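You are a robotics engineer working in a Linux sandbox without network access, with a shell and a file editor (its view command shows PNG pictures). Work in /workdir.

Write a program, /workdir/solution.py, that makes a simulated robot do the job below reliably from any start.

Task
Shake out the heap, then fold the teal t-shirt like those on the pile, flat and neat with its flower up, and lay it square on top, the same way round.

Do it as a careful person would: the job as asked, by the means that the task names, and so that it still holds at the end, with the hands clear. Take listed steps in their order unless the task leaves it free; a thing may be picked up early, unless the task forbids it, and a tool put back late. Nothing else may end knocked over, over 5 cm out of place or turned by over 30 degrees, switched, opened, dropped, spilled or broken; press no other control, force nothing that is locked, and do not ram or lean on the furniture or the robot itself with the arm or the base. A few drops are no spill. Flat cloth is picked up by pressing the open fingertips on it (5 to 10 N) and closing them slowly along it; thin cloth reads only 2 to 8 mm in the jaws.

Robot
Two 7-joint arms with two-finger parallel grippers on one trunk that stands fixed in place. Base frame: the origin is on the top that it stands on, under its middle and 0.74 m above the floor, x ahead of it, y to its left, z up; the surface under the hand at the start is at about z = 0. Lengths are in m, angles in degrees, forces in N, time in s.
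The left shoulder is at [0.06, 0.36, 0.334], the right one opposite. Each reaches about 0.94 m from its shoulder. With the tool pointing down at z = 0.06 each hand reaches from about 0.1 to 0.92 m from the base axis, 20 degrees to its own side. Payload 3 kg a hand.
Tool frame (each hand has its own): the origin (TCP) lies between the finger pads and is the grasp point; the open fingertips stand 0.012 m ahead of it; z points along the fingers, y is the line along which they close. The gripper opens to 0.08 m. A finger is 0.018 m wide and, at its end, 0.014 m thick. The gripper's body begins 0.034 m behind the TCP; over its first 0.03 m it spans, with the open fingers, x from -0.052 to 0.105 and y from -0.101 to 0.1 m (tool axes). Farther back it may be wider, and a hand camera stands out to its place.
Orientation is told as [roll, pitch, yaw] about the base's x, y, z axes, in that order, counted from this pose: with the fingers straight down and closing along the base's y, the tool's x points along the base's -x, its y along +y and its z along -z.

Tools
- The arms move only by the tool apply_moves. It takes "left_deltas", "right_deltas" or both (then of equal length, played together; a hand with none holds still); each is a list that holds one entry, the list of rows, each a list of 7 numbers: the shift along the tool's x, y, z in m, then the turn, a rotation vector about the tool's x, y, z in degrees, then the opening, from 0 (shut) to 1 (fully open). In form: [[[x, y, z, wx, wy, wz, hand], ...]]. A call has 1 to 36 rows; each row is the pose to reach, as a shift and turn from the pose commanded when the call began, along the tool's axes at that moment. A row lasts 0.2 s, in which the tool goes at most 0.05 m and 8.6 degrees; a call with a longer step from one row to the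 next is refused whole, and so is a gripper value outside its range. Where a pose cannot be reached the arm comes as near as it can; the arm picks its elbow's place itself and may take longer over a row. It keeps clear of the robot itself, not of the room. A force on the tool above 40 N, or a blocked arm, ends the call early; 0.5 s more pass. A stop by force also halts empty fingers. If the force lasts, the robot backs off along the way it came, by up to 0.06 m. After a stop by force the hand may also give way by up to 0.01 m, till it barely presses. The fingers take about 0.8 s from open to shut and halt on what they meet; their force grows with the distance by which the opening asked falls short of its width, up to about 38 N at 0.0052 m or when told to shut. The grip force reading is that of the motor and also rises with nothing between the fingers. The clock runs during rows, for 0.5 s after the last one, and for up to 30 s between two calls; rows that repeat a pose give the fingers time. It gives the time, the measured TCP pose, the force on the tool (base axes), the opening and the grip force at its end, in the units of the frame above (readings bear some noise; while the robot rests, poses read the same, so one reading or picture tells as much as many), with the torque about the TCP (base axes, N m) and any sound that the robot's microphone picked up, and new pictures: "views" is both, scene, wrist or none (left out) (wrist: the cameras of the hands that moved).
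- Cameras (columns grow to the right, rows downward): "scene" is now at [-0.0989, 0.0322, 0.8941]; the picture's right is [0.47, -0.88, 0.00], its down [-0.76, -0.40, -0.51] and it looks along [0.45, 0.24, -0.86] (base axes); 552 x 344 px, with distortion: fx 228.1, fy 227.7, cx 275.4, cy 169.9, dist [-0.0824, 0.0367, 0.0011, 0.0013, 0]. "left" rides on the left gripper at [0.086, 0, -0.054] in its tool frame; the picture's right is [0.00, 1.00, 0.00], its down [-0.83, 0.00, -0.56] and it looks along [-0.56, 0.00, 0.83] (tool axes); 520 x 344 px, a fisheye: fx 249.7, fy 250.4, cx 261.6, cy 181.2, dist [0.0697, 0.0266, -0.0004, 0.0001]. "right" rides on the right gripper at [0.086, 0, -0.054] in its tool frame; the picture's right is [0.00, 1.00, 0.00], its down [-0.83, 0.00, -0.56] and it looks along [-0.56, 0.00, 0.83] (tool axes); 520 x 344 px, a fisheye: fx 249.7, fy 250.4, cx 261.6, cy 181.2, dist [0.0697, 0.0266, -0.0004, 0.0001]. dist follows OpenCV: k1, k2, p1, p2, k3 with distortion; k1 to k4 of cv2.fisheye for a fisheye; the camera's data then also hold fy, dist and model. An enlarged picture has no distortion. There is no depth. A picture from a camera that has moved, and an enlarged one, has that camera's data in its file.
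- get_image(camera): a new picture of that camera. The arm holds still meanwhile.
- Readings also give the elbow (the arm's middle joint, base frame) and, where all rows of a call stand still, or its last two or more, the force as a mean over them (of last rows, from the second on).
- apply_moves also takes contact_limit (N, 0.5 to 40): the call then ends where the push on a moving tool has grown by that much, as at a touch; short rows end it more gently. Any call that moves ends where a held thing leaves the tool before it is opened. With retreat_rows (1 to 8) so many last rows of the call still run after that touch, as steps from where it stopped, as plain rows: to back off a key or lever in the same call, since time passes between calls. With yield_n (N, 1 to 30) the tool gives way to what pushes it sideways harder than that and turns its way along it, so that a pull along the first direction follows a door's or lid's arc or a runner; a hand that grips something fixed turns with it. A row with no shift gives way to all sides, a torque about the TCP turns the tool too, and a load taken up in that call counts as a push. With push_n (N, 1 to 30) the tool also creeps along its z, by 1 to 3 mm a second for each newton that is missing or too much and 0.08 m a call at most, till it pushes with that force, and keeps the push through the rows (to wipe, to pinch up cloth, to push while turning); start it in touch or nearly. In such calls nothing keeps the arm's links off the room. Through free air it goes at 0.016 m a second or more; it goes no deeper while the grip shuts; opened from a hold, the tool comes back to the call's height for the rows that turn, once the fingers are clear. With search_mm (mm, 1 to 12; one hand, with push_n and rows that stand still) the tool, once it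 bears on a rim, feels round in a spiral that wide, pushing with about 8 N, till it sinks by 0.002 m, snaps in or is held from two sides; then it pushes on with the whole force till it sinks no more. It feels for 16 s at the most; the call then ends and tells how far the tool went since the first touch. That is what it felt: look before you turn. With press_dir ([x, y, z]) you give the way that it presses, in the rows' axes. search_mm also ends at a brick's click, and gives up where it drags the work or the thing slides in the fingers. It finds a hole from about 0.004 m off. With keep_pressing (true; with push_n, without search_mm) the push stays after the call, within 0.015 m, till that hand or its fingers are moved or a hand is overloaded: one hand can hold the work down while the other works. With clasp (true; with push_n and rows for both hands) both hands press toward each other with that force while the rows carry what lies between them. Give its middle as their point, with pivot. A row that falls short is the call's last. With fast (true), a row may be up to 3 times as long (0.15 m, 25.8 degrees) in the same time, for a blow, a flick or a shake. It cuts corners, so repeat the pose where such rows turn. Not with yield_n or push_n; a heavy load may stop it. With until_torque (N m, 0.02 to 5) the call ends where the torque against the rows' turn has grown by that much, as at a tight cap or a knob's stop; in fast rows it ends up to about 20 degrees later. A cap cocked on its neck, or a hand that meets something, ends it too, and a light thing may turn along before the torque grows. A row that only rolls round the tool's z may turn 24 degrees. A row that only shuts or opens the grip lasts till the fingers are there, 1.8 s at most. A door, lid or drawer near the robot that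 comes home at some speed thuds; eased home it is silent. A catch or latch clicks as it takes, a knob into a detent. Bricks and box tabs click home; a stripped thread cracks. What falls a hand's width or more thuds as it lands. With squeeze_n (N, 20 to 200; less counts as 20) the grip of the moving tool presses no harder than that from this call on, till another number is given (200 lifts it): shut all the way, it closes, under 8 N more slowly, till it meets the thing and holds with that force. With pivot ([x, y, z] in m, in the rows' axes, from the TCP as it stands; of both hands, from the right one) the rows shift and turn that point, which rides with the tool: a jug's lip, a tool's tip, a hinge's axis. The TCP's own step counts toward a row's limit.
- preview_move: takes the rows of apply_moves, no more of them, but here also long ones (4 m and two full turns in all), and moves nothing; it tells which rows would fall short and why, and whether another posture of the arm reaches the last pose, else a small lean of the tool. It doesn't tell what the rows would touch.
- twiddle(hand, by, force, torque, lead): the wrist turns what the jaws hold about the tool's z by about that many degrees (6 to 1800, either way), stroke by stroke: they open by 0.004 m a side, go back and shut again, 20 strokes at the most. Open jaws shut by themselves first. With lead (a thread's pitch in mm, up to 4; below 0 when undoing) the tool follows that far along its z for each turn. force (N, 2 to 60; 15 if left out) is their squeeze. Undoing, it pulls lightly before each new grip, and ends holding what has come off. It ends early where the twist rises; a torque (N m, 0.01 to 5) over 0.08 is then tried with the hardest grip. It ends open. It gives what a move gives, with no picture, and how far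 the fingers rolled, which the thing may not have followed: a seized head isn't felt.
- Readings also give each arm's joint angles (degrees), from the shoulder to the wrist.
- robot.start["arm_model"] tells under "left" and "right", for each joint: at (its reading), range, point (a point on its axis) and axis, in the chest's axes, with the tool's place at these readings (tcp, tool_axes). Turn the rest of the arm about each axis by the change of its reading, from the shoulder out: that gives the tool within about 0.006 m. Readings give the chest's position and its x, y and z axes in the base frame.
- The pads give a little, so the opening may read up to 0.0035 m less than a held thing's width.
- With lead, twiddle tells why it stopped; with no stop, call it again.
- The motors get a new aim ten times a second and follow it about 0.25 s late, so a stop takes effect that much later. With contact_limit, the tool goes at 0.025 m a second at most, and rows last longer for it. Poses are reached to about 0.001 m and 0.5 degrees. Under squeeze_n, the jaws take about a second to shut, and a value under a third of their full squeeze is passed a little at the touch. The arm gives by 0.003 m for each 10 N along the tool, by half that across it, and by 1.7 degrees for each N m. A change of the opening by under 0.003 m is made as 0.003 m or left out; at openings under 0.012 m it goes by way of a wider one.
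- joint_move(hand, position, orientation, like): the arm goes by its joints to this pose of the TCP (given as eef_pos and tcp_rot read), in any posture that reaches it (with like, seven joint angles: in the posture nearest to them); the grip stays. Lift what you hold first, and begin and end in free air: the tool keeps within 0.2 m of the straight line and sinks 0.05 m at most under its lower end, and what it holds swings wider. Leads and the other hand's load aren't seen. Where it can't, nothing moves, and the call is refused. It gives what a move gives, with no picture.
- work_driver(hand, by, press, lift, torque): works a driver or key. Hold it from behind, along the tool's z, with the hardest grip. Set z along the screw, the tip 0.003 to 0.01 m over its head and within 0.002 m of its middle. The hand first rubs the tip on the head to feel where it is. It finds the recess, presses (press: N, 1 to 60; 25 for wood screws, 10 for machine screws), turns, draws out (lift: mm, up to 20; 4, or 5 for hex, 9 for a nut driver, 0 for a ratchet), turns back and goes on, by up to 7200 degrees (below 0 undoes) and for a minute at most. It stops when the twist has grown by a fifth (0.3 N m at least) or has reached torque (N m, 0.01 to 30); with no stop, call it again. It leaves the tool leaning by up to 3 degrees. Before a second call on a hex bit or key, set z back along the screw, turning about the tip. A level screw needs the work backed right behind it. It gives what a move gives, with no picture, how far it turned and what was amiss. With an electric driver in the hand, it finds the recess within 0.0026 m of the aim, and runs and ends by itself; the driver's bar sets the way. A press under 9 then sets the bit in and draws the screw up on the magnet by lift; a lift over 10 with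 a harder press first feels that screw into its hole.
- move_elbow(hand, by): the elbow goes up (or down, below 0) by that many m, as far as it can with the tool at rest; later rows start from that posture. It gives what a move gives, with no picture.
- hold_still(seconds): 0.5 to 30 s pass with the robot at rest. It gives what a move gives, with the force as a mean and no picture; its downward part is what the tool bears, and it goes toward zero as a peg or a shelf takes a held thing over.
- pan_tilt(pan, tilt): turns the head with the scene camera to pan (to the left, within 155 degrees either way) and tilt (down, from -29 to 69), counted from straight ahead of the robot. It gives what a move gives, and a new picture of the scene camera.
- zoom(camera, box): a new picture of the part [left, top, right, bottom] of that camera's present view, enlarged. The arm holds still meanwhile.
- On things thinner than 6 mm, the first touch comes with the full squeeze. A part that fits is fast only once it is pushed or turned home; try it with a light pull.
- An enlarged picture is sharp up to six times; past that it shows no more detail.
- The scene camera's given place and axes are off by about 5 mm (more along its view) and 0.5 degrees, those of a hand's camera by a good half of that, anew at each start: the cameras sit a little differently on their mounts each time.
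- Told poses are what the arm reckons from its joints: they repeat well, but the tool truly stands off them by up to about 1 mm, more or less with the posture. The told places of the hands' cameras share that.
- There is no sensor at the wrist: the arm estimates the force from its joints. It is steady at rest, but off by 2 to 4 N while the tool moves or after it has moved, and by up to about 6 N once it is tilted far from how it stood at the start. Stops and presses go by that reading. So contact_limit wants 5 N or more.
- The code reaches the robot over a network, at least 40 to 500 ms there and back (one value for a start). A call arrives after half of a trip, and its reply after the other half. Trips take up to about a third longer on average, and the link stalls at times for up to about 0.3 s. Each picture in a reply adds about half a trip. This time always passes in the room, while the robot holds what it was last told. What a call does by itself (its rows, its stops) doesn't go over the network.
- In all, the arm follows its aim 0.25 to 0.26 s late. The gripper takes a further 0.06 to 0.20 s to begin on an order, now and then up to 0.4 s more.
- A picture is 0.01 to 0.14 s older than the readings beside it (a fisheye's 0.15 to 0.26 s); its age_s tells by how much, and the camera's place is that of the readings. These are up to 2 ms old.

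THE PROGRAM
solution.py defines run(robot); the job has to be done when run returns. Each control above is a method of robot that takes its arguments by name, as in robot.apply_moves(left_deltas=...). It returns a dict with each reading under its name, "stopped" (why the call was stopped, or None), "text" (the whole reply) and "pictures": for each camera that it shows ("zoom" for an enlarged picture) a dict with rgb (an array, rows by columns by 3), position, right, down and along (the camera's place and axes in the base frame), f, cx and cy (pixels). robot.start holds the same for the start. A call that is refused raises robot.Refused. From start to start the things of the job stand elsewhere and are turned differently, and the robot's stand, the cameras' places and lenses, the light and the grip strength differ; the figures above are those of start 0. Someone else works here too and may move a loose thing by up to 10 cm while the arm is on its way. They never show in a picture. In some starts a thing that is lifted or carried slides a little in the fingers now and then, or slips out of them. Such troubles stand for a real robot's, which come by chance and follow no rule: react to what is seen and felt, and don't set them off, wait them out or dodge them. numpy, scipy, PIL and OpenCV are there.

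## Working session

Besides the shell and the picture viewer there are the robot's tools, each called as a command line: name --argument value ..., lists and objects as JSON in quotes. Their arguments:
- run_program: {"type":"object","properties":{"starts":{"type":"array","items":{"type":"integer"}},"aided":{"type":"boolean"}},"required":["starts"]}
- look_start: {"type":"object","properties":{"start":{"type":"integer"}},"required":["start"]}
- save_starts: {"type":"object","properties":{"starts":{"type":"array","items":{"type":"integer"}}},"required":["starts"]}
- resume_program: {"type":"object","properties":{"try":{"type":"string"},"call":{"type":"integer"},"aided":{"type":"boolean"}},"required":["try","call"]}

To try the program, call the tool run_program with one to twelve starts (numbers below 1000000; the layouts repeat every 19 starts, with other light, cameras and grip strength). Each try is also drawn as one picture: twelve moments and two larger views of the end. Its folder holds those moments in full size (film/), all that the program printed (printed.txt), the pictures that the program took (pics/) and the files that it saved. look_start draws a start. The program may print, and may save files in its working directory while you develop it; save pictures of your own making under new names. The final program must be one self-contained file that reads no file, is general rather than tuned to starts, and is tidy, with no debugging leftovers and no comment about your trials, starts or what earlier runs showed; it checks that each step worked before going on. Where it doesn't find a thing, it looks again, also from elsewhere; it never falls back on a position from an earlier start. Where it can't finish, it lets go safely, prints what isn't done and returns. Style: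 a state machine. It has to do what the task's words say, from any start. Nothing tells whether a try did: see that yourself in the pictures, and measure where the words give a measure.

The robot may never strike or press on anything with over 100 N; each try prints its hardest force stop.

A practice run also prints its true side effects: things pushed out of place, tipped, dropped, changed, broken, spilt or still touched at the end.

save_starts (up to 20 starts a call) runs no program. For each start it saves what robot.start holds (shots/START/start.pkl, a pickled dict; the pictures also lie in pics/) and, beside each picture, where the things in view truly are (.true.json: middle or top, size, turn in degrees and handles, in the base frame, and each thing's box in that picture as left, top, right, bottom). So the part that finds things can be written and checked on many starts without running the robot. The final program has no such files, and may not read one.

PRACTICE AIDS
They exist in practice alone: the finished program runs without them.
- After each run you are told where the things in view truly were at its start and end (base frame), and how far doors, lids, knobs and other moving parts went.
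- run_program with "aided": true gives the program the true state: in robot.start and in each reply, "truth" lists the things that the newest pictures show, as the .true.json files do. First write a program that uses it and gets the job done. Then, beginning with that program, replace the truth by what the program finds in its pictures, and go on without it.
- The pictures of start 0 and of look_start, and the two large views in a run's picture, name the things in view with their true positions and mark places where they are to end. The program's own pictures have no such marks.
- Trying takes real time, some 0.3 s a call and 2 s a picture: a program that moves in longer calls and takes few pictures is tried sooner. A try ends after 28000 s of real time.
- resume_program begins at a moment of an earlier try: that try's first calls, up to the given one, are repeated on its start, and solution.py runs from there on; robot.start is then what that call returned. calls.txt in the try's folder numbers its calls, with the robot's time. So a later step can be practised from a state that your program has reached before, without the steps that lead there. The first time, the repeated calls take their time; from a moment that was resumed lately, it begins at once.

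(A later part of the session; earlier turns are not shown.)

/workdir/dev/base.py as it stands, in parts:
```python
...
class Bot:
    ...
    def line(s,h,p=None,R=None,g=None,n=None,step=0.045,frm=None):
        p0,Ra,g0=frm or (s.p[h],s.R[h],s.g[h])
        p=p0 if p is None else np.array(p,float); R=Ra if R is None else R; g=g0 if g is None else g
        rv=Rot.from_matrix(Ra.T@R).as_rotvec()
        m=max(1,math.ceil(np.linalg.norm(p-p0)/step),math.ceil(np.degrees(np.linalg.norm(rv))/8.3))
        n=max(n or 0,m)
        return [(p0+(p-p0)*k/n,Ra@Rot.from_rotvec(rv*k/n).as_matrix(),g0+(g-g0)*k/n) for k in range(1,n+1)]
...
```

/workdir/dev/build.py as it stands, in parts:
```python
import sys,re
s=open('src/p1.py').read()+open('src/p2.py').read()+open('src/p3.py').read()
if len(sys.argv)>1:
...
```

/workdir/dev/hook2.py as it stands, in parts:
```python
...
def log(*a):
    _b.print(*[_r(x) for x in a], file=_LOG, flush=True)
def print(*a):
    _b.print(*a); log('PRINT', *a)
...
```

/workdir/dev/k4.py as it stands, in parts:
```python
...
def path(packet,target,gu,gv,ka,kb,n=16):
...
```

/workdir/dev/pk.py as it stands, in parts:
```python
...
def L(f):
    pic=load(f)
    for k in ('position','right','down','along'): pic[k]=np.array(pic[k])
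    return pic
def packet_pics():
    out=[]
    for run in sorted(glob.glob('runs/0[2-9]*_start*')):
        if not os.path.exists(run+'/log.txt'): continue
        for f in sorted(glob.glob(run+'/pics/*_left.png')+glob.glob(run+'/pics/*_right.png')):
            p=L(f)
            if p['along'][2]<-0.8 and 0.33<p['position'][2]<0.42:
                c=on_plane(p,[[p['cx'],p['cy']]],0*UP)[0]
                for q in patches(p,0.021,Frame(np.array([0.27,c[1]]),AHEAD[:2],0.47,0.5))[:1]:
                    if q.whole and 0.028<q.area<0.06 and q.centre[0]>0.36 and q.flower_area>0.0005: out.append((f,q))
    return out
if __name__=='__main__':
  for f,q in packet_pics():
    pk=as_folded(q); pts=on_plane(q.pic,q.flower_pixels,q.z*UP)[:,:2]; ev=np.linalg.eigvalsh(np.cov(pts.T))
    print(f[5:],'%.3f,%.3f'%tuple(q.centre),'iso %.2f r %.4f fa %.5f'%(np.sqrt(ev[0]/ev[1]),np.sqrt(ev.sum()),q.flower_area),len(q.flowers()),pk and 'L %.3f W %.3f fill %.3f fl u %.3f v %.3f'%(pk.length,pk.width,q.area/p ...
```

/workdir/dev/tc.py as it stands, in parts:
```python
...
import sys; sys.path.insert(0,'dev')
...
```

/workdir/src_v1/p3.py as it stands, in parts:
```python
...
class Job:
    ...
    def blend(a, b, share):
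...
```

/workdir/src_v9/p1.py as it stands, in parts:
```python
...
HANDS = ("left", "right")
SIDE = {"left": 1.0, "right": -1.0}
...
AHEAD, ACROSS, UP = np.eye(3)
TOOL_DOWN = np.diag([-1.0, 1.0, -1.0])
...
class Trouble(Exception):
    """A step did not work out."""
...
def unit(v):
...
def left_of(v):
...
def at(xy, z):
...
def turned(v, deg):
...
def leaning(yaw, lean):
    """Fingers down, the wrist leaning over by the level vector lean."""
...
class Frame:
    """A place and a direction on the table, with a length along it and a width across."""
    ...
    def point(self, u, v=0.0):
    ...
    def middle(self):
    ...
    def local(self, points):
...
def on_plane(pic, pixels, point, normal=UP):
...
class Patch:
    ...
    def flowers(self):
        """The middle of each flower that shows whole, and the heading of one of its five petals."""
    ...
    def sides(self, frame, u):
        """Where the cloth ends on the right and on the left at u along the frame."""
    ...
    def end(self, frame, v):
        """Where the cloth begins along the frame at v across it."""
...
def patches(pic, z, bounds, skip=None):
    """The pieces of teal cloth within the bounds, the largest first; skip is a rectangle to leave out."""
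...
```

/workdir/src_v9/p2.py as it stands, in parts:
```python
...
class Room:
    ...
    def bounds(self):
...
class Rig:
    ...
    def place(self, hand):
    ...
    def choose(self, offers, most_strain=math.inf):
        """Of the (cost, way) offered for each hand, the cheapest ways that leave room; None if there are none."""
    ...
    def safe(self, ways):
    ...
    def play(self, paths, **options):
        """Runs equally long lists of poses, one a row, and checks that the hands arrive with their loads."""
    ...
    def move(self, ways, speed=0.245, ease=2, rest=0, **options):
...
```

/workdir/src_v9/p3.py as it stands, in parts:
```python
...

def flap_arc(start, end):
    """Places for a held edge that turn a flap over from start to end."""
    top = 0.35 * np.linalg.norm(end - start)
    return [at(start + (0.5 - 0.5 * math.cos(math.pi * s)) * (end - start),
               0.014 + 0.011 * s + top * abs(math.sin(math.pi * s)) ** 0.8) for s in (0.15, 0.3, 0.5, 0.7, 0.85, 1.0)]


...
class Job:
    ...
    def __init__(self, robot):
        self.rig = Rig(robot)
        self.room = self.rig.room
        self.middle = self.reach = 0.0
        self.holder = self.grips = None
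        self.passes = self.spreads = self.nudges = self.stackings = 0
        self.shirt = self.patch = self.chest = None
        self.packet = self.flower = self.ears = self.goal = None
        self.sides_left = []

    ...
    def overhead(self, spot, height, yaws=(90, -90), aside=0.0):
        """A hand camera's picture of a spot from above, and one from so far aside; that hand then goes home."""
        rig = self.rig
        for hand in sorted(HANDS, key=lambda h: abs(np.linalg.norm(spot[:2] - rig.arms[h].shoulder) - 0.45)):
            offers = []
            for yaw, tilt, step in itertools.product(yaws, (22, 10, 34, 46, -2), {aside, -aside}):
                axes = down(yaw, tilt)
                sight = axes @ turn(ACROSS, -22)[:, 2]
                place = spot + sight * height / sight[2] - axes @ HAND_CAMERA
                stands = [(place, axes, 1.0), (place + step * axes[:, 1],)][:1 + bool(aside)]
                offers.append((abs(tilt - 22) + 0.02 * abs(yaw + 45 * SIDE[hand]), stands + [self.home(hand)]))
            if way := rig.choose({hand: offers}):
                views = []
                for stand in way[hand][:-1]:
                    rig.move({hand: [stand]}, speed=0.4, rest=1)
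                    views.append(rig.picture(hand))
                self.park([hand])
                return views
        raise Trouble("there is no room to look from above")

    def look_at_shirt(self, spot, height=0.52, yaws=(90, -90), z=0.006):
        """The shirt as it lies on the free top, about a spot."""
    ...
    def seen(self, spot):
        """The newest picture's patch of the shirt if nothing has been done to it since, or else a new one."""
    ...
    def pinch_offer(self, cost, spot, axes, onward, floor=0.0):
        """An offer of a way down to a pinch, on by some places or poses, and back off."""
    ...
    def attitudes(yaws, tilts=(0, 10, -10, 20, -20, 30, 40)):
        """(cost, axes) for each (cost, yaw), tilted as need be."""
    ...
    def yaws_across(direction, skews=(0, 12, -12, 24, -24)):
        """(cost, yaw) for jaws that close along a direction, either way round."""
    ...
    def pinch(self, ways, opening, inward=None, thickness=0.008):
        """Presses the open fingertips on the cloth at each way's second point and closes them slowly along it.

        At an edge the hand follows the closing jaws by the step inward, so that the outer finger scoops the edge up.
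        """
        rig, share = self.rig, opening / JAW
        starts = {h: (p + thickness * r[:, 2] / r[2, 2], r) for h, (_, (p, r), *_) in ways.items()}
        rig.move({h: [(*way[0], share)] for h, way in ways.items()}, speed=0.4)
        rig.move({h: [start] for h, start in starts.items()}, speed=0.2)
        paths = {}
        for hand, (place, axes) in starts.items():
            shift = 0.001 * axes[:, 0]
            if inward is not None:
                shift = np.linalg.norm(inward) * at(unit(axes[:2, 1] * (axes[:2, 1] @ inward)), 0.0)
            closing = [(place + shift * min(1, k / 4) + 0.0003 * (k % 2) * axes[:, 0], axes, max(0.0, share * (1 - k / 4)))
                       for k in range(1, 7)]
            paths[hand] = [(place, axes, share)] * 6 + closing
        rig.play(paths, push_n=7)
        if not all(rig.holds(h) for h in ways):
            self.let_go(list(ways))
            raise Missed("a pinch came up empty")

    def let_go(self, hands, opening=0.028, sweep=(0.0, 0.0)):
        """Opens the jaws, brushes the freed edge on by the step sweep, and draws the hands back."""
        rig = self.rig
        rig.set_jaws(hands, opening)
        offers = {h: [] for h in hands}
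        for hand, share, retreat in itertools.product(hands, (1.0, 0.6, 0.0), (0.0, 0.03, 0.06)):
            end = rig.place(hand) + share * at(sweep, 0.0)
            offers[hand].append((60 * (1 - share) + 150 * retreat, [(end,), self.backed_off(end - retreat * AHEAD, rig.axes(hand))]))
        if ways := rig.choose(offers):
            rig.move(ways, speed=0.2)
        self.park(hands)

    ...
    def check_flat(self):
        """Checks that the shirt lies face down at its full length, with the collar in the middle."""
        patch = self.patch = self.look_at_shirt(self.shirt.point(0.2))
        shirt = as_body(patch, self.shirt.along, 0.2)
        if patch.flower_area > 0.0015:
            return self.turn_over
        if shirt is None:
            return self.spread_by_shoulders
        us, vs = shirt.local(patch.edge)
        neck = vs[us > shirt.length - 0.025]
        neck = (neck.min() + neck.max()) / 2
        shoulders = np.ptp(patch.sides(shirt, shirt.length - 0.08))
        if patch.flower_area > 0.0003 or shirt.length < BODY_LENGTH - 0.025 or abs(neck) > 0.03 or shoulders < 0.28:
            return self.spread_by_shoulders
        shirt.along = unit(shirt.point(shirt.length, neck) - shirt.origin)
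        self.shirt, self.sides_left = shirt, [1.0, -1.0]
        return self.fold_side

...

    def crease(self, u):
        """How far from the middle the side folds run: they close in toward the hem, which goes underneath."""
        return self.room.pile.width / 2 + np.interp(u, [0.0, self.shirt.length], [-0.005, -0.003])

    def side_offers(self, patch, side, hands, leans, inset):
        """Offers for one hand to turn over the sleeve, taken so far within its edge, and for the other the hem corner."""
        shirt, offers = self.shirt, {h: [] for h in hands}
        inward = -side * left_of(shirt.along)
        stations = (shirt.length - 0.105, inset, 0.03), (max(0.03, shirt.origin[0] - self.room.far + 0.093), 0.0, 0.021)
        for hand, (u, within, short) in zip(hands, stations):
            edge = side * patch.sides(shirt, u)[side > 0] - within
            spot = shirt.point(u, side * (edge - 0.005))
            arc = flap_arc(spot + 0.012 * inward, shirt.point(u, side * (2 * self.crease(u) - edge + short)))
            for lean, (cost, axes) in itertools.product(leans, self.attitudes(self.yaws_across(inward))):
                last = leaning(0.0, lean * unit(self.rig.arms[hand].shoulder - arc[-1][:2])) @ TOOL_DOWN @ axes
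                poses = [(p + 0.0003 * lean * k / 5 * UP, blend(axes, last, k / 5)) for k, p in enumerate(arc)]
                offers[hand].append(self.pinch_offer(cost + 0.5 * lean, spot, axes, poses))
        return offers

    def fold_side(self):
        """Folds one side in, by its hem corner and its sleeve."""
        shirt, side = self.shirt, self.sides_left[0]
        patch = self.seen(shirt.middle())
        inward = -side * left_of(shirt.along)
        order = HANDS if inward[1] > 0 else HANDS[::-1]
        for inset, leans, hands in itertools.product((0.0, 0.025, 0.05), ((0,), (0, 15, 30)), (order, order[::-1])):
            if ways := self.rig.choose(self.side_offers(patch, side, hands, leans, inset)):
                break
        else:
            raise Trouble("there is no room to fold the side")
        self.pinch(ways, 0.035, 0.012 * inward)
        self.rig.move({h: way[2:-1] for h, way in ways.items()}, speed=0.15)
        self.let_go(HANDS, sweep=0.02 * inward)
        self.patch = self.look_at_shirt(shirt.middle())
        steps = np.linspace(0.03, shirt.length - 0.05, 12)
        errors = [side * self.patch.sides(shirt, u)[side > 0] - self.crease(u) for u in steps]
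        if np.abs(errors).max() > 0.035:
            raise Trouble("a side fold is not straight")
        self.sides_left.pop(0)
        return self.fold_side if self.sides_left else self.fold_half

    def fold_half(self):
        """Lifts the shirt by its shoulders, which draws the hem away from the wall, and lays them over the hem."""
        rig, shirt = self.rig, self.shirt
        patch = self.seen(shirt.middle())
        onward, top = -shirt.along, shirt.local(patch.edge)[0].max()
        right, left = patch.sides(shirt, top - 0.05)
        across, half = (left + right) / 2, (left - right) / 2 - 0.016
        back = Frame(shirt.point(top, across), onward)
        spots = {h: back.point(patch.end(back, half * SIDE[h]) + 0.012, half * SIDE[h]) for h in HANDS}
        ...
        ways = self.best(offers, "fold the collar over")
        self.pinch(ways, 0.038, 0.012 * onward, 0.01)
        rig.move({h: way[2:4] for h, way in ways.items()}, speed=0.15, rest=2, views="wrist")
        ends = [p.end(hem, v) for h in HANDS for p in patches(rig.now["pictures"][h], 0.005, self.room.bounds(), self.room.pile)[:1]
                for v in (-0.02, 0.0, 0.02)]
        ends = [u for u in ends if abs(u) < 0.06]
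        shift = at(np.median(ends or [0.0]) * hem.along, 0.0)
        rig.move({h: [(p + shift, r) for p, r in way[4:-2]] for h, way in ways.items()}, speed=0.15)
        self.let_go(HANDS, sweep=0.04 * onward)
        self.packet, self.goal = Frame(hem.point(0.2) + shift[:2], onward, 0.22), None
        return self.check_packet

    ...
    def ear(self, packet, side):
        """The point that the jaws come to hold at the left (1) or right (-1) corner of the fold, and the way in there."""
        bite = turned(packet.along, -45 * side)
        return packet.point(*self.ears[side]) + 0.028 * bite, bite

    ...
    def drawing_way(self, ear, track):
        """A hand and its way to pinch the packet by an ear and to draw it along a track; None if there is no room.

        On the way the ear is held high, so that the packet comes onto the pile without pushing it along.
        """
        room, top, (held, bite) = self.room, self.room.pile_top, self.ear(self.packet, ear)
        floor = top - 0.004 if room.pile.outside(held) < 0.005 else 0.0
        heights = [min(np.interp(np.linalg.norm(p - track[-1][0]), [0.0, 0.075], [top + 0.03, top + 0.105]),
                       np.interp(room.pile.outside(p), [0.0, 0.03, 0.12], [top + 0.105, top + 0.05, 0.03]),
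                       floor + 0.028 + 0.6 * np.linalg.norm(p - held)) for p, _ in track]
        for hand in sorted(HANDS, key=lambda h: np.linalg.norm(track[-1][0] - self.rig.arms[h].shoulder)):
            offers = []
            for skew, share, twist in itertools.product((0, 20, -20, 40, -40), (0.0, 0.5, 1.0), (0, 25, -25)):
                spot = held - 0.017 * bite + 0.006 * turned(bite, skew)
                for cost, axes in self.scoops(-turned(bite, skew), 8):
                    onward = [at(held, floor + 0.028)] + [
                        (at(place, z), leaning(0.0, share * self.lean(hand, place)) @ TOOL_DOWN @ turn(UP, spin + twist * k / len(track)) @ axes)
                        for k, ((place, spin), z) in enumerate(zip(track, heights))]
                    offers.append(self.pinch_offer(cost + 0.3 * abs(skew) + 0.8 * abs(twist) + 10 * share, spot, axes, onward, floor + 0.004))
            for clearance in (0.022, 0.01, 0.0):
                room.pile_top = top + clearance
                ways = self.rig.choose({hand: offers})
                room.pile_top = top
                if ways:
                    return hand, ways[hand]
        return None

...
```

```bash
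cd /workdir; for s in 59 62; do grep -n -A60 "STATE tow" runs/041_start$s/log.txt | grep -v -E "^[0-9]+-#[0-9]+ (joint|move_)" | cut -c1-620 | head -40; done
```

```text
160:STATE tow after call 102 wall 1795
161-   draw 1 [[[0.392, 0.096], -13], [[0.377, 0.162], -25], [[0.374, 0.225], -36], [[0.376, 0.284], -44], [[0.377, 0.339], -50], [[0.375, 0.389], -52], [[0.363, 0.434], -51], [[0.341, 0.473], -47], [[0.307, 0.506], -39], [[0.26, 0.533], -29], [[0.204, 0.553], -18], [[0.15, 0.567], -9]]
162-   pinch {'left': [[0.415, 0.034, 0.02], 54.401, [-0.332, -0.632, -0.7]]}
163-#103 apply n=7 t=229.1 w=1800 | l 0.438 0.079 0.066 F -0.2 0.7 -1.4 w 0.0445 q 13 24 12 135 64 47 20
164-#104 apply n=3 t=230.3 w=1805 | l 0.422 0.050 0.033 F -1.1 1.4 -0.3 w 0.0445 q 15 30 14 133 69 42 17
165-#105 apply n=12 t=233.3 w=1832 | l 0.431 0.028 0.022 F -1.6 3.3 6.9 w 0.0049 q 17 33 15 129 68 41 18
166-#106 apply n=27 t=239.3 w=1889 | l 0.147 0.565 0.071 F 1.0 1.3 -1.4 w 0.0038 q -24 12 -36 156 1 59 -21
167-   let_go {'left': [[0.15, 0.567, 0.072], 45.828, [-0.422, -0.576, -0.7]]}
168-#107 apply n=1 t=240.6 w=1908 | l 0.147 0.565 0.071 F 0.3 1.8 -2.1 w 0.0395 q -24 12 -36 156 1 59 -21
169-#108 apply n=3 t=241.8 w=1922 | l 0.177 0.606 0.120 F -0.3 1.1 -2.1 w 0.0395 q -24 8 -36 148 -1 71 -19
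170-#109 apply n=7 t=244.0 w=1939 | l 0.420 0.339 0.357 F -0.3 -0.1 -0.5 w 0.0798 q 6 -34 -2 148 -1 67 5
171-STATE check_stack after call 109 wall 1939
172-#110 apply n=5 t=245.8 w=1951 | l 0.244 0.466 0.338 F 0.5 0.2 -0.7 w 0.0798 q 1 -57 -13 161 -23 95 -32
173-#111 TRUE {"corners":[[0.119,0.565,0.063],[0.147,0.398,0.055],[0.326,0.41,0.031],[0.304,0.592,0.043]],"top_z":0.087,"own_corners":[[0.309,0.579,0.063],[0.321,0.48,0.049],[0.216,0.519,0.046],[0.206,0.576,0.064]],"lies_open":0.24,"neck":[0.321,0.513,0.051]}
174-   PILE [[[0.226, 0.519, 0.031], -84.0], [[0.238, 0.527, 0.01], -87.0]]
175-#112 apply n=4 t=248.2 w=1968 | l 0.420 0.339 0.357 F -0.4 0.2 -0.8 w 0.0798 q 5 -35 -1 148 -1 67 4
176-   STACK Frame([0.122, 0.484] 13deg 0.210x0.178) goal Frame([0.13, 0.512] 6deg 0.210x0.178) misfit 0.027
177-   goal Frame([0.13, 0.512] 6deg 0.210x0.178) packet Frame([0.122, 0.484] 13deg 0.210x0.178) spin 7.1 misfit 0.027 pulls []
178-   STACK Frame([0.122, 0.484] 13deg 0.210x0.178) goal Frame([0.13, 0.512] 6deg 0.210x0.178) misfit 0.027
179-PRINT check_stack: the packet does not lie square on the pile
180-#113 TRUE {"corners":[[0.119,0.565,0.063],[0.147,0.398,0.055],[0.326,0.41,0.031],[0.304,0.592,0.043]],"top_z":0.087,"own_corners":[[0.309,0.579,0.063],[0.321,0.48,0.049],[0.216,0.519,0.046],[0.206,0.576,0.064]],"lies_open":0.24,"neck":[0.321,0.513,0.051]}
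181-   PILE [[[0.226, 0.519, 0.031], -84.0], [[0.238, 0.527, 0.01], -87.0]]
182-DEV STOP
183-PRINT The shirt lies folded on the pile.
174:STATE tow after call 112 wall 1957
175-   draw 1 [[[0.369, 0.088], -14], [[0.361, 0.164], -27], [[0.364, 0.238], -39], [[0.374, 0.309], -48], [[0.383, 0.373], -53], [[0.386, 0.431], -55], [[0.379, 0.482], -54], [[0.36, 0.524], -49], [[0.327, 0.557], -41], [[0.279, 0.581], -29], [[0.22, 0.597], -16], [[0.162, 0.604], -4]]
176-   pinch {'left': [[0.387, 0.017, 0.02], 58.329, [-0.16, -0.489, -0.858]]}
177-#113 apply n=7 t=259.4 w=1962 | l 0.398 0.053 0.077 F 0.3 -1.2 -1.5 w 0.0451 q 34 16 5 143 73 28 28
178-#114 apply n=3 t=260.7 w=1968 | l 0.390 0.028 0.033 F 0.7 -1.4 -1.4 w 0.0451 q 35 24 8 138 81 25 21
179-#115 apply n=12 t=263.9 w=2180 | l 0.402 0.008 0.018 F -1.9 1.0 6.0 w 0.0036 q 36 29 8 133 80 24 22
180-#116 apply n=29 t=270.5 w=2270 | l 0.161 0.604 0.069 F 1.5 -1.5 -0.8 w 0.0034 q -14 10 -51 159 11 47 -24
181-   let_go {'left': [[0.162, 0.604, 0.072], 53.899, [-0.197, -0.475, -0.858]]}
182-#117 apply n=1 t=271.9 w=2283 | l 0.161 0.604 0.069 F 1.2 -1.1 -2.5 w 0.0403 q -14 10 -51 159 11 47 -24
183-#118 apply n=3 t=274.0 w=2302 | l 0.175 0.637 0.128 F 0.0 -0.9 -2.2 w 0.0403 q -13 -1 -55 153 -1 59 -15
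184-#119 apply n=7 t=276.4 w=2306 | l 0.420 0.340 0.357 F 1.2 -0.2 -0.2 w 0.0801 q 16 -36 -12 148 -7 67 10
185-STATE check_stack after call 119 wall 2306
186-#120 apply n=5 t=278.2 w=2309 | l 0.269 0.504 0.336 F -0.4 0.4 -0.4 w 0.0801 q 8 -52 -24 156 -31 93 -31
187-#121 TRUE {"corners":[[0.148,0.593,0.072],[0.189,0.408,0.042],[0.382,0.457,0.065],[0.344,0.625,0.044]],"top_z":0.096,"own_corners":[[0.348,0.56,0.052],[0.34,0.48,0.059],[0.299,0.516,0.046],[0.197,0.568,0.056]],"lies_open":0.27,"neck":[0.358,0.55,0.052]}
188-   PILE [[[0.259, 0.552, 0.031], -75.0], [[0.269, 0.564, 0.01], -77.0]]
189-#122 apply n=4 t=280.9 w=2316 | l 0.419 0.341 0.356 F 1.5 0.8 -0.7 w 0.0801 q 15 -36 -11 148 -7 67 9
190-   STACK Frame([0.159, 0.506] 12deg 0.208x0.194) goal Frame([0.161, 0.527] 16deg 0.208x0.194) misfit 0.034
191-   goal Frame([0.161, 0.527] 16deg 0.208x0.194) packet Frame([0.159, 0.506] 12deg 0.208x0.194) spin -3.6 misfit 0.034 pulls []
192-   STACK Frame([0.159, 0.506] 12deg 0.208x0.194) goal Frame([0.161, 0.527] 16deg 0.208x0.194) misfit 0.034
193-PRINT check_stack: the packet does not lie square on the pile
194-#123 TRUE {"corners":[[0.148,0.593,0.072],[0.189,0.408,0.042],[0.382,0.457,0.065],[0.344,0.625,0.044]],"top_z":0.096,"own_corners":[[0.348,0.56,0.052],[0.34,0.48,0.059],[0.299,0.516,0.046],[0.197,0.568,0.056]],"lies_open":0.27,"neck":[0.358,0.55,0.052]}
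195-   PILE [[[0.259, 0.552, 0.031], -75.0], [[0.269, 0.564, 0.01], -77.0]]
196-DEV STOP
197-PRINT The shirt lies folded on the pile.
```

```bash
cd /workdir; ls runs/041_start59/pics | grep png | tail -8; ls runs/041_start62/pics | grep png | tail -8
```

```text
099_left.png
111_left.png
117_left.png
117_right.png
124_right.png
127_left.png
139_left.png
141_scene.png
109_right.png
121_right.png
127_left.png
127_right.png
134_right.png
138_left.png
149_left.png
151_scene.png
```

```bash
cd /workdir; cat > dev/td.py <<'EOF'
# tow data: release point against the true box afterwards
import sys,re,ast,json,numpy as np,math
for run in sys.argv[1:]:
    L=open(run+'/log.txt').read().split('\n'); st=''; rel=None
    for i,l in enumerate(L):
        if l.startswith('STATE'): st=l.split()[1]
        if st in('tow','nudge') and l.startswith('   draw'): dr=l.split(None,2); tr=ast.literal_eval(dr[2]); ear=int(dr[1])
        if st in('tow','nudge') and l.startswith('   let_go'): rel=(st,ast.literal_eval(l.split('let_go',1)[1].strip()))
        if rel and st=='check_stack' and 'TRUE' in l and 'corners' in l:
            T=json.loads(l.split('TRUE',1)[1]); C=np.array(T['corners'])[:,:2]; P=[m for m in L[i:i+3] if 'PILE' in m]; S=[m for m in L[i:i+6] if 'STACK' in m]
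            if not P: continue
            pc,py=max(ast.literal_eval(P[0].split('PILE')[1].strip()),key=lambda t:t[0][2]); a=math.radians(py+90); R=np.array([[math.cos(a),math.sin(a)],[-math.sin(a),math.cos(a)]])
            loc=(C-pc[:2])@R.T; loc=loc[np.argsort(np.arctan2(loc[:,1],loc[:,0]))]; (h,v),=rel[1].items(); hl=R@(np.array(v[0][:2])-pc[:2])
            ideal=np.array([[-1,-1],[1,-1],[1,1],[-1,1]])*[0.1145,0.0945]; d=(loc-ideal)*1000
            print(run[5:],rel[0],h[0],'tilt %2.0f'%math.degrees(math.acos(-v[2][2])),'pile %3.0f'%(py+90),'held',np.round(hl*1000),'FR RR RL FL',np.round(d).astype(int).tolist(),'top %.3f'%T['top_z'],'neck',np.round(1000*R@(np.array(T['neck'][:2])-pc[:2])) if 'neck' in T else '',S and S[0].split('misfit')[1]); rel=None
EOF
python3 dev/td.py runs/03[1-9]_* runs/04*
```

```text
033_start50 tow l tilt 48 pile   9 held [-84.  77.] FR RR RL FL [[12, 11], [-4, 19], [-21, 13], [14, 6]] top 0.076 neck [108.  21.] []Traceback (most recent call last):
  File "/workdir/dev/td.py", line 12, in <module>
    pc,py=max(ast.literal_eval(P[0].split('PILE')[1].strip()),key=lambda t:t[0][2]); a=math.radians(py+90); R=np.array([[math.cos(a),math.sin(a)],[-math.sin(a),math.cos(a)]])
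          ~~~^^^^^^^^^^^^^^^^^^^^^^^^^^^^^^^^^^^^^^^^^^^^^^^^^^^^^^^^^^^^^^^^^^^^^^
ValueError: max() iterable argument is empty
```

```bash
cd /workdir; sed -i "s/P=\[m for m in L\[i:i+3\] if 'PILE' in m\]/P=[m for m in L[i:i+3] if 'PILE [[' in m] or [m for m in L[:i] if 'PILE [[' in m][-1:]/" dev/td.py; sed -i "s/if not P: continue/if not P: print(run,'no pile'); rel=None; continue/" dev/td.py; python3 dev/td.py runs/03[1-9]_* runs/04*
```

```text
runs/031_start40 no pile
runs/031_start47 no pile
033_start50 tow l tilt 48 pile   9 held [-84.  77.] FR RR RL FL [[12, 11], [-4, 19], [-21, 13], [14, 6]] top 0.076 neck [108.  21.] []
033_start53 tow l tilt 46 pile -33 held [-75.  26.] FR RR RL FL [[75, -6], [14, 22], [-17, -7], [32, -37]] top 0.089 neck [103.  12.] []
034_start53 tow l tilt 17 pile -31 held [-43. 157.] FR RR RL FL [[281, 167], [15, 324], [-115, -78], [43, 70]] top 0.089 neck [150. 147.] []
034_start53 nudge l tilt 31 pile -30 held [-97. -71.] FR RR RL FL [[-4, 17], [-53, 12], [-47, 11], [-17, 3]] top 0.087 neck [71. 11.] []
035_start42 tow l tilt 31 pile  -5 held [-38. 114.] FR RR RL FL [[101, 44], [61, 95], [8, 74], [57, 19]] top 0.073 neck [152.  78.] []
035_start42 nudge l tilt 46 pile  -5 held [-91. -81.] FR RR RL FL [[10, -7], [-25, 0], [-34, -5], [-6, -28]] top 0.078 neck [91. -6.] []
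036_start47 tow l tilt 51 pile -20 held [-73.  58.] FR RR RL FL [[-6, -10], [-36, -39], [-12, -52], [11, -24]] top 0.082 neck [ 99. -47.] []
037_start47 tow l tilt 51 pile -16 held [-85.  85.] FR RR RL FL [[-16, 16], [-42, -15], [-25, -23], [2, 5]] top 0.084 neck [ 89. -23.] []
038_start47 tow l tilt 47 pile -16 held [-80.  83.] FR RR RL FL [[5, 7], [-21, 2], [-23, -13], [3, -4]] top 0.083 neck [98. -7.]  0.009
039_start42 tow l tilt 19 pile -10 held [-66. 107.] FR RR RL FL [[65, 39], [46, 92], [-17, 59], [30, 20]] top 0.073 neck [131.  69.]  0.09
039_start42 nudge l tilt 46 pile -10 held [-102.  -77.] FR RR RL FL [[-13, 3], [-36, 13], [-53, 1], [-23, -19]] top 0.078 neck [75. -2.]  0.036
039_start42 nudge l tilt 31 pile -10 held [35. 81.] FR RR RL FL [[-3, 3], [-29, 24], [-43, 13], [-12, -15]] top 0.084 neck [86. 10.]  0.022
039_start42 nudge l tilt 46 pile -10 held [ 36. -81.] FR RR RL FL [[-4, 1], [-42, 0], [-44, -2], [-10, -24]] top 0.083 neck [ 86. -15.]  0.017
040_start53 tow l tilt 17 pile -31 held [-27. 153.] FR RR RL FL [[140, 97], [78, 152], [32, 128], [65, 58]] top 0.089 neck [175. 139.]  0.165
040_start53 nudge l tilt 48 pile -31 held [-79. -82.] FR RR RL FL [[24, -1], [-32, -6], [-32, 2], [-7, -24]] top 0.085 neck [92. -6.]  0.017
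041_start59 tow l tilt 46 pile   6 held [-71.  56.] FR RR RL FL [[23, -18], [-26, -24], [-29, -30], [13, -38]] top 0.087 neck [ 94. -16.]  0.027
041_start62 tow l tilt 31 pile  15 held [-80.  75.] FR RR RL FL [[10, -26], [-20, -29], [-14, -46], [18, -26]] top 0.096 neck [ 95. -28.]  0.034
```

```bash
cd /workdir; python3 - <<'EOF'
import re
s=open('src/p3.py').read()
def rep(a,b,n=1):
    global s
    assert s.count(a)==n,(s.count(a),a)
    s=s.replace(a,b)
rep('''def flap_arc(start, end):
    """Places for a held edge that turn a flap over from start to end."""
    top = 0.35 * np.linalg.norm(end - start)
    return [at(start + (0.5 - 0.5 * math.cos(math.pi * s)) * (end - start),
               0.014 + 0.011 * s + top * abs(math.sin(math.pi * s)) ** 0.8) for s in (0.15, 0.3, 0.5, 0.7, 0.85, 1.0)]
''','''def flap_arc(start, end, height):
    """Places for a held edge that turn a flap over from start to end, where it arrives at a height."""
    top = 0.35 * np.linalg.norm(end - start)
    return [at(start + (0.5 - 0.5 * math.cos(math.pi * s)) * (end - start),
               0.014 * (1 - s) + height * s + top * abs(math.sin(math.pi * s)) ** 0.8) for s in (0.15, 0.3, 0.5, 0.7, 0.85, 1.0)]
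''')
rep('''        self.middle = self.reach = 0.0
''','''        self.middle = self.reach = self.allowance = 0.0
''')
rep('''        for hand in sorted(HANDS, key=lambda h: abs(np.linalg.norm(spot[:2] - rig.arms[h].shoulder) - 0.45)):''',
'''        for hand in sorted(HANDS, key=lambda h: abs(np.linalg.norm(spot[:2] - rig.arms[h].shoulder) - 0.45) + 0.04 * SIDE[h]):''')
rep('''        rig.move({h: [start] for h, start in starts.items()}, speed=0.2)
''','''        bias = max(-rig.axes(h)[:, 2] @ rig.now[h + "_contact_force"] for h in ways)
        rig.move({h: [start] for h, start in starts.items()}, speed=0.2)
''')
rep('''            paths[hand] = [(place, axes, share)] * 6 + closing
        rig.play(paths, push_n=7)''','''            paths[hand] = [(place, axes, share)] * (6 + round(500 * (thickness - 0.005))) + closing
        rig.play(paths, push_n=float(7 + np.clip(bias, 0, 3)))''')
rep('''    def let_go(self, hands, opening=0.028, sweep=(0.0, 0.0)):
        """Opens the jaws, brushes the freed edge on by the step sweep, and draws the hands back."""''',
'''    def let_go(self, hands, opening=0.028, sweeps=None):
        """Opens the jaws, brushes the freed edge on with the hands that have a step in sweeps, and draws them back."""''')
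rep('''share * at(sweep, 0.0)''','''share * at((sweeps or {}).get(hand, (0.0, 0.0)), 0.0)''')
rep('''self.let_go(HANDS, sweep=0.04 * onward)''','''self.let_go(HANDS, sweeps=dict.fromkeys(HANDS, 0.04 * onward))''')
rep('''        self.shirt, self.sides_left = shirt, [1.0, -1.0]''','''        self.shirt, self.sides_left, self.allowance = shirt, [1.0, -1.0], 0.0''')
a=s.index('    def crease(self, u):'); b=s.index('    def fold_half(self):')
s=s[:a]+'''    def crease(self, u):
        """How far from the middle a side fold is to run: it closes in toward the hem, which goes underneath."""
        return self.room.pile.width / 2 + np.interp(u, [0.0, self.shirt.length], [-0.004, self.allowance])

    def excess(self, patch, side, stations):
        """How far the cloth reaches beyond a side's crease at some stations along the shirt."""
        return np.array([side * patch.sides(self.shirt, u)[side > 0] - self.crease(u) for u in stations])

    def side_offers(self, patch, side, hands, leans, inset):
        """Offers for one hand to turn over the sleeve and for the other the hem corner, each taken within by the inset."""
        shirt, offers = self.shirt, {h: [] for h in hands}
        inward = -side * left_of(shirt.along)
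        corner = max(shirt.point(0.0, side * v)[0] for v in (0.04, 0.14))
        stations = ((shirt.length - 0.105, inset, 0.027, 0.037),
                    (max(0.03, corner - self.room.far + 0.09) + 0.5 * inset, 0.0, 0.021, 0.025))
        for hand, (u, within, short, height) in zip(hands, stations):
            edge = side * patch.sides(shirt, u)[side > 0] - within
            spot = shirt.point(u, side * (edge - 0.005))
            arc = flap_arc(spot + 0.012 * inward, shirt.point(u, side * (2 * self.crease(u) - edge + short)), height)
            for lean, (cost, axes) in itertools.product(leans, self.attitudes(self.yaws_across(inward), (0, 10, -10, 20, -20))):
                last = leaning(0.0, lean * unit(self.rig.arms[hand].shoulder - arc[-1][:2])) @ TOOL_DOWN @ axes
                poses = [(p + 0.0003 * lean * k / 5 * UP, blend(axes, last, k / 5)) for k, p in enumerate(arc)]
                offers[hand].append(self.pinch_offer(cost + 0.5 * lean, spot, axes, poses))
        return offers

    def take_up_slack(self, side):
        """Draws the held flap on where the hands' cameras show its crease well outside its line."""
        rig, ways = self.rig, {}
        for hand in HANDS:
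            stations = self.shirt.local(rig.place(hand))[0] + np.array([0.0, 0.01, 0.02])
            for patch in patches(rig.now["pictures"][hand], 0.008, self.room.bounds(), self.room.pile)[:1]:
                if (excess := np.median(self.excess(patch, side, stations))) > 0.018:
                    ways[hand] = [(rig.place(hand) - at(side * left_of(self.shirt.along), 0.0) * min(0.05, 2 * excess - 0.016),)]
        if ways and rig.safe(ways):
            rig.move(ways, speed=0.1)

    def fold_side(self):
        """Folds one side in, by its hem corner and its sleeve; the second side makes up for the first one's error."""
        shirt, side = self.shirt, self.sides_left[0]
        patch = self.seen(shirt.middle())
        inward = -side * left_of(shirt.along)
        order = HANDS if inward[1] > 0 else HANDS[::-1]
        for inset, leans, hands in itertools.product((0.0, 0.025, 0.05), ((0,), (0, 15, 30)), (order, order[::-1])):
            if ways := self.rig.choose(self.side_offers(patch, side, hands, leans, inset)):
                break
        else:
            raise Trouble("there is no room to fold the side")
        self.pinch(ways, 0.035, 0.012 * inward)
        self.rig.move({h: way[2:-1] for h, way in ways.items()}, speed=0.15, views="wrist")
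        self.take_up_slack(side)
        self.let_go(HANDS, sweeps={hands[1]: 0.02 * inward})
        patch = self.patch = self.look_at_shirt(shirt.middle())
        stations = np.linspace(0.03, shirt.length - 0.05, 12)
        errors = self.excess(patch, side, stations)
        if np.abs(errors).max() > 0.035:
            raise Trouble("a side fold is not straight")
        self.sides_left.pop(0)
        if self.sides_left:
            self.allowance = np.clip(-0.7 * errors[7:].mean(), -0.012, 0.012)
            return self.fold_side
        widths = np.array([np.ptp(patch.sides(shirt, u)) for u in stations[6:]]) - self.room.pile.width
        if widths.min() < -0.03 or widths.max() > 0.024:
            raise Trouble("the sides are not folded to the pile's width")
        return self.fold_half

'''+s[b:]
rep('''        bite = turned(packet.along, -45 * side)
        return packet.point(*self.ears[side]) + 0.028 * bite, bite''','''        return packet.point(*self.ears[side] + [0.02, -0.011 * side]), turned(packet.along, -45 * side)''')
rep('''                spot = held - 0.017 * bite + 0.006 * turned(bite, skew)''','''                spot = self.packet.point(*self.ears[ear]) + 0.011 * bite + 0.006 * turned(bite, skew)''')
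open('src/p3.py','w').write(s)
EOF
grep -n "contact_force\|sweep" dev/*.py | head -20
```

```text
dev/base.py:18:        print(tag,'t',r.get('t'),'wall %.1f'%(time.time()-T0),'stop',r.get('stopped'),*[ (h[0],r[h+'_eef_pos'],r[h+'_tcp_rot'],r[h+'_contact_force'],r[h+'_gripper_width']) for h in ('left','right')],flush=True)
dev/fz2.py:16:    if traceback.extract_stack()[-2].name=='let_go': print('   sweep',{h:(round(float(np.linalg.norm(w[0][0]-self.place(h))),3),round(float((Job.backed_off(w[0][0],self.axes(h))[0]-w[1][0])[0]),3)) for h,w in ways.items()})
dev/hook.py:21:              *['| %s %s F %s w %.4f q %s' % (h[0], f(r[h + '_eef_pos']), ' '.join('%.1f' % x for x in r[h + '_contact_force']), r[h + '_gripper_width'], g(r[h + '_joint angles'])) for h in HANDS if h + '_deltas' in o or o.get('hand') == h], *(['!!'] + notes if notes else []))
dev/hook2.py:27:              *['| %s %s F %s w %.4f q %s' % (h[0], f(r[h + '_eef_pos']), ' '.join('%.1f' % x for x in r[h + '_contact_force']), r[h + '_gripper_width'], g(r[h + '_joint angles'])) for h in HANDS if h + '_deltas' in o or o.get('hand') == h], *(['!!'] + notes if notes else []))
```

```bash
cd /workdir; cat > dev/sk.py <<'EOF'
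# flower roundness on stacks
exec(open('dev/pk.py').read().split("if __name__")[0])
for run in sorted(glob.glob('runs/03[1-9]_start*')+glob.glob('runs/04*')):
    if not os.path.exists(run+'/log.txt') or 'check_stack' not in open(run+'/log.txt').read(): continue
    for f in sorted(glob.glob(run+'/pics/*_left.png')+glob.glob(run+'/pics/*_right.png'))[-7:]:
        p=L(f)
        if p['along'][2]<-0.8 and 0.36<p['position'][2]<0.45:
            c=on_plane(p,[[p['cx'],p['cy']]],0.04*UP)[0]
            if c[0]>0.33: continue
            q=min(patches(p,0.063,Frame(np.array([-0.1,c[1]]),AHEAD[:2],0.7,0.6)),key=lambda q:np.linalg.norm(q.centre-c[:2]))
            pts=on_plane(q.pic,q.flower_pixels,q.z*UP)[:,:2]; o=''
            for m,sp in q.flowers():
                d=pts[np.linalg.norm(pts-m,axis=1)<0.055]; ev=np.linalg.eigvalsh(np.cov(d.T)); o+=' | %.3f,%.3f iso %.2f r %.4f'%(*m,np.sqrt(ev[0]/ev[1]),np.sqrt(ev.sum()))
            print(f[5:],'%.3f,%.3f'%tuple(q.centre),o)
EOF
python3 dev/sk.py
```

```text
031_start40/pics/129_left.png 0.225,0.518  | 0.189,0.516 iso 0.99 r 0.0316
031_start40/pics/142_left.png 0.227,0.507  | 0.194,0.506 iso 0.95 r 0.0336
031_start47/pics/188_right.png 0.250,0.201  | 0.213,0.212 iso 1.00 r 0.0318
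031_start47/pics/200_right.png 0.241,0.196  | 0.204,0.193 iso 0.99 r 0.0337
033_start50/pics/172_right.png 0.243,0.170  | 0.206,0.168 iso 0.99 r 0.0317
033_start50/pics/185_right.png 0.238,0.186  | 0.207,0.190 iso 0.93 r 0.0327
033_start53/pics/135_left.png 0.102,0.577  | 0.072,0.594 iso 1.00 r 0.0315
033_start53/pics/149_left.png 0.090,0.584  | 0.063,0.608 iso 0.84 r 0.0287
034_start53/pics/138_left.png 0.103,0.578  | 0.073,0.595 iso 0.99 r 0.0315
034_start53/pics/149_left.png 0.155,0.617  | 0.074,0.600 iso 0.88 r 0.0308 | 0.190,0.666 iso 0.80 r 0.0293
034_start53/pics/161_left.png 0.091,0.596  | 0.056,0.616 iso 0.97 r 0.0330
035_start42/pics/140_left.png 0.116,0.566  | 0.080,0.571 iso 1.00 r 0.0326
035_start42/pics/151_left.png 0.133,0.595  | 0.146,0.626 iso 0.97 r 0.0349 | 0.054,0.574 iso 0.73 r 0.0277
035_start42/pics/162_left.png 0.100,0.566  | 0.059,0.557 iso 0.93 r 0.0334
036_start47/pics/190_right.png 0.250,0.202  | 0.213,0.213 iso 0.99 r 0.0317
036_start47/pics/202_right.png 0.235,0.208  | 0.202,0.220 iso 0.96 r 0.0332
037_start47/pics/191_right.png 0.250,0.201  | 0.214,0.212 iso 0.99 r 0.0318
037_start47/pics/206_right.png 0.234,0.201  | 0.206,0.216 iso 0.89 r 0.0327
038_start47/pics/191_right.png 0.250,0.201  | 0.214,0.213 iso 0.99 r 0.0317
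038_start47/pics/202_right.png 0.241,0.202  | 0.214,0.216 iso 0.87 r 0.0327
039_start42/pics/140_left.png 0.116,0.566  | 0.080,0.571 iso 1.00 r 0.0326
039_start42/pics/152_left.png 0.136,0.585  | 0.135,0.612 iso 0.99 r 0.0351
039_start42/pics/164_left.png 0.098,0.567  | 0.056,0.563 iso 0.93 r 0.0338
039_start42/pics/175_left.png 0.102,0.568  | 0.068,0.572 iso 0.79 r 0.0327
039_start42/pics/186_left.png 0.102,0.561  | 0.073,0.550 iso 0.90 r 0.0329
040_start53/pics/138_left.png 0.102,0.577  | 0.072,0.594 iso 0.99 r 0.0315
040_start53/pics/150_left.png 0.162,0.606  | 0.077,0.600 iso 0.98 r 0.0316 | 0.207,0.641 iso 0.80 r 0.0299
040_start53/pics/163_left.png 0.094,0.579  | 0.063,0.591 iso 0.94 r 0.0330
041_start59/pics/127_left.png 0.227,0.521  | 0.192,0.517 iso 0.99 r 0.0309
041_start59/pics/139_left.png 0.225,0.504  | 0.187,0.482 iso 0.83 r 0.0317
041_start62/pics/138_left.png 0.254,0.553  | 0.219,0.545 iso 0.99 r 0.0314
041_start62/pics/149_left.png 0.259,0.533  | 0.220,0.514 iso 0.72 r 0.0302
```

```bash
cd /workdir; python3 dev/tc.py runs/038_start47/pics/202_right.png:0.241,0.202,0.055 runs/037_start47/pics/206_right.png:0.241,0.202,0.055 runs/033_start50/pics/185_right.png:0.238,0.186,0.055 runs/040_start53/pics/163_left.png:0.094,0.579,0.055 runs/031_start40/pics/142_left.png:0.227,0.507,0.055 runs/031_start47/pics/200_right.png:0.241,0.196,0.055
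```

```text
(no output)
```

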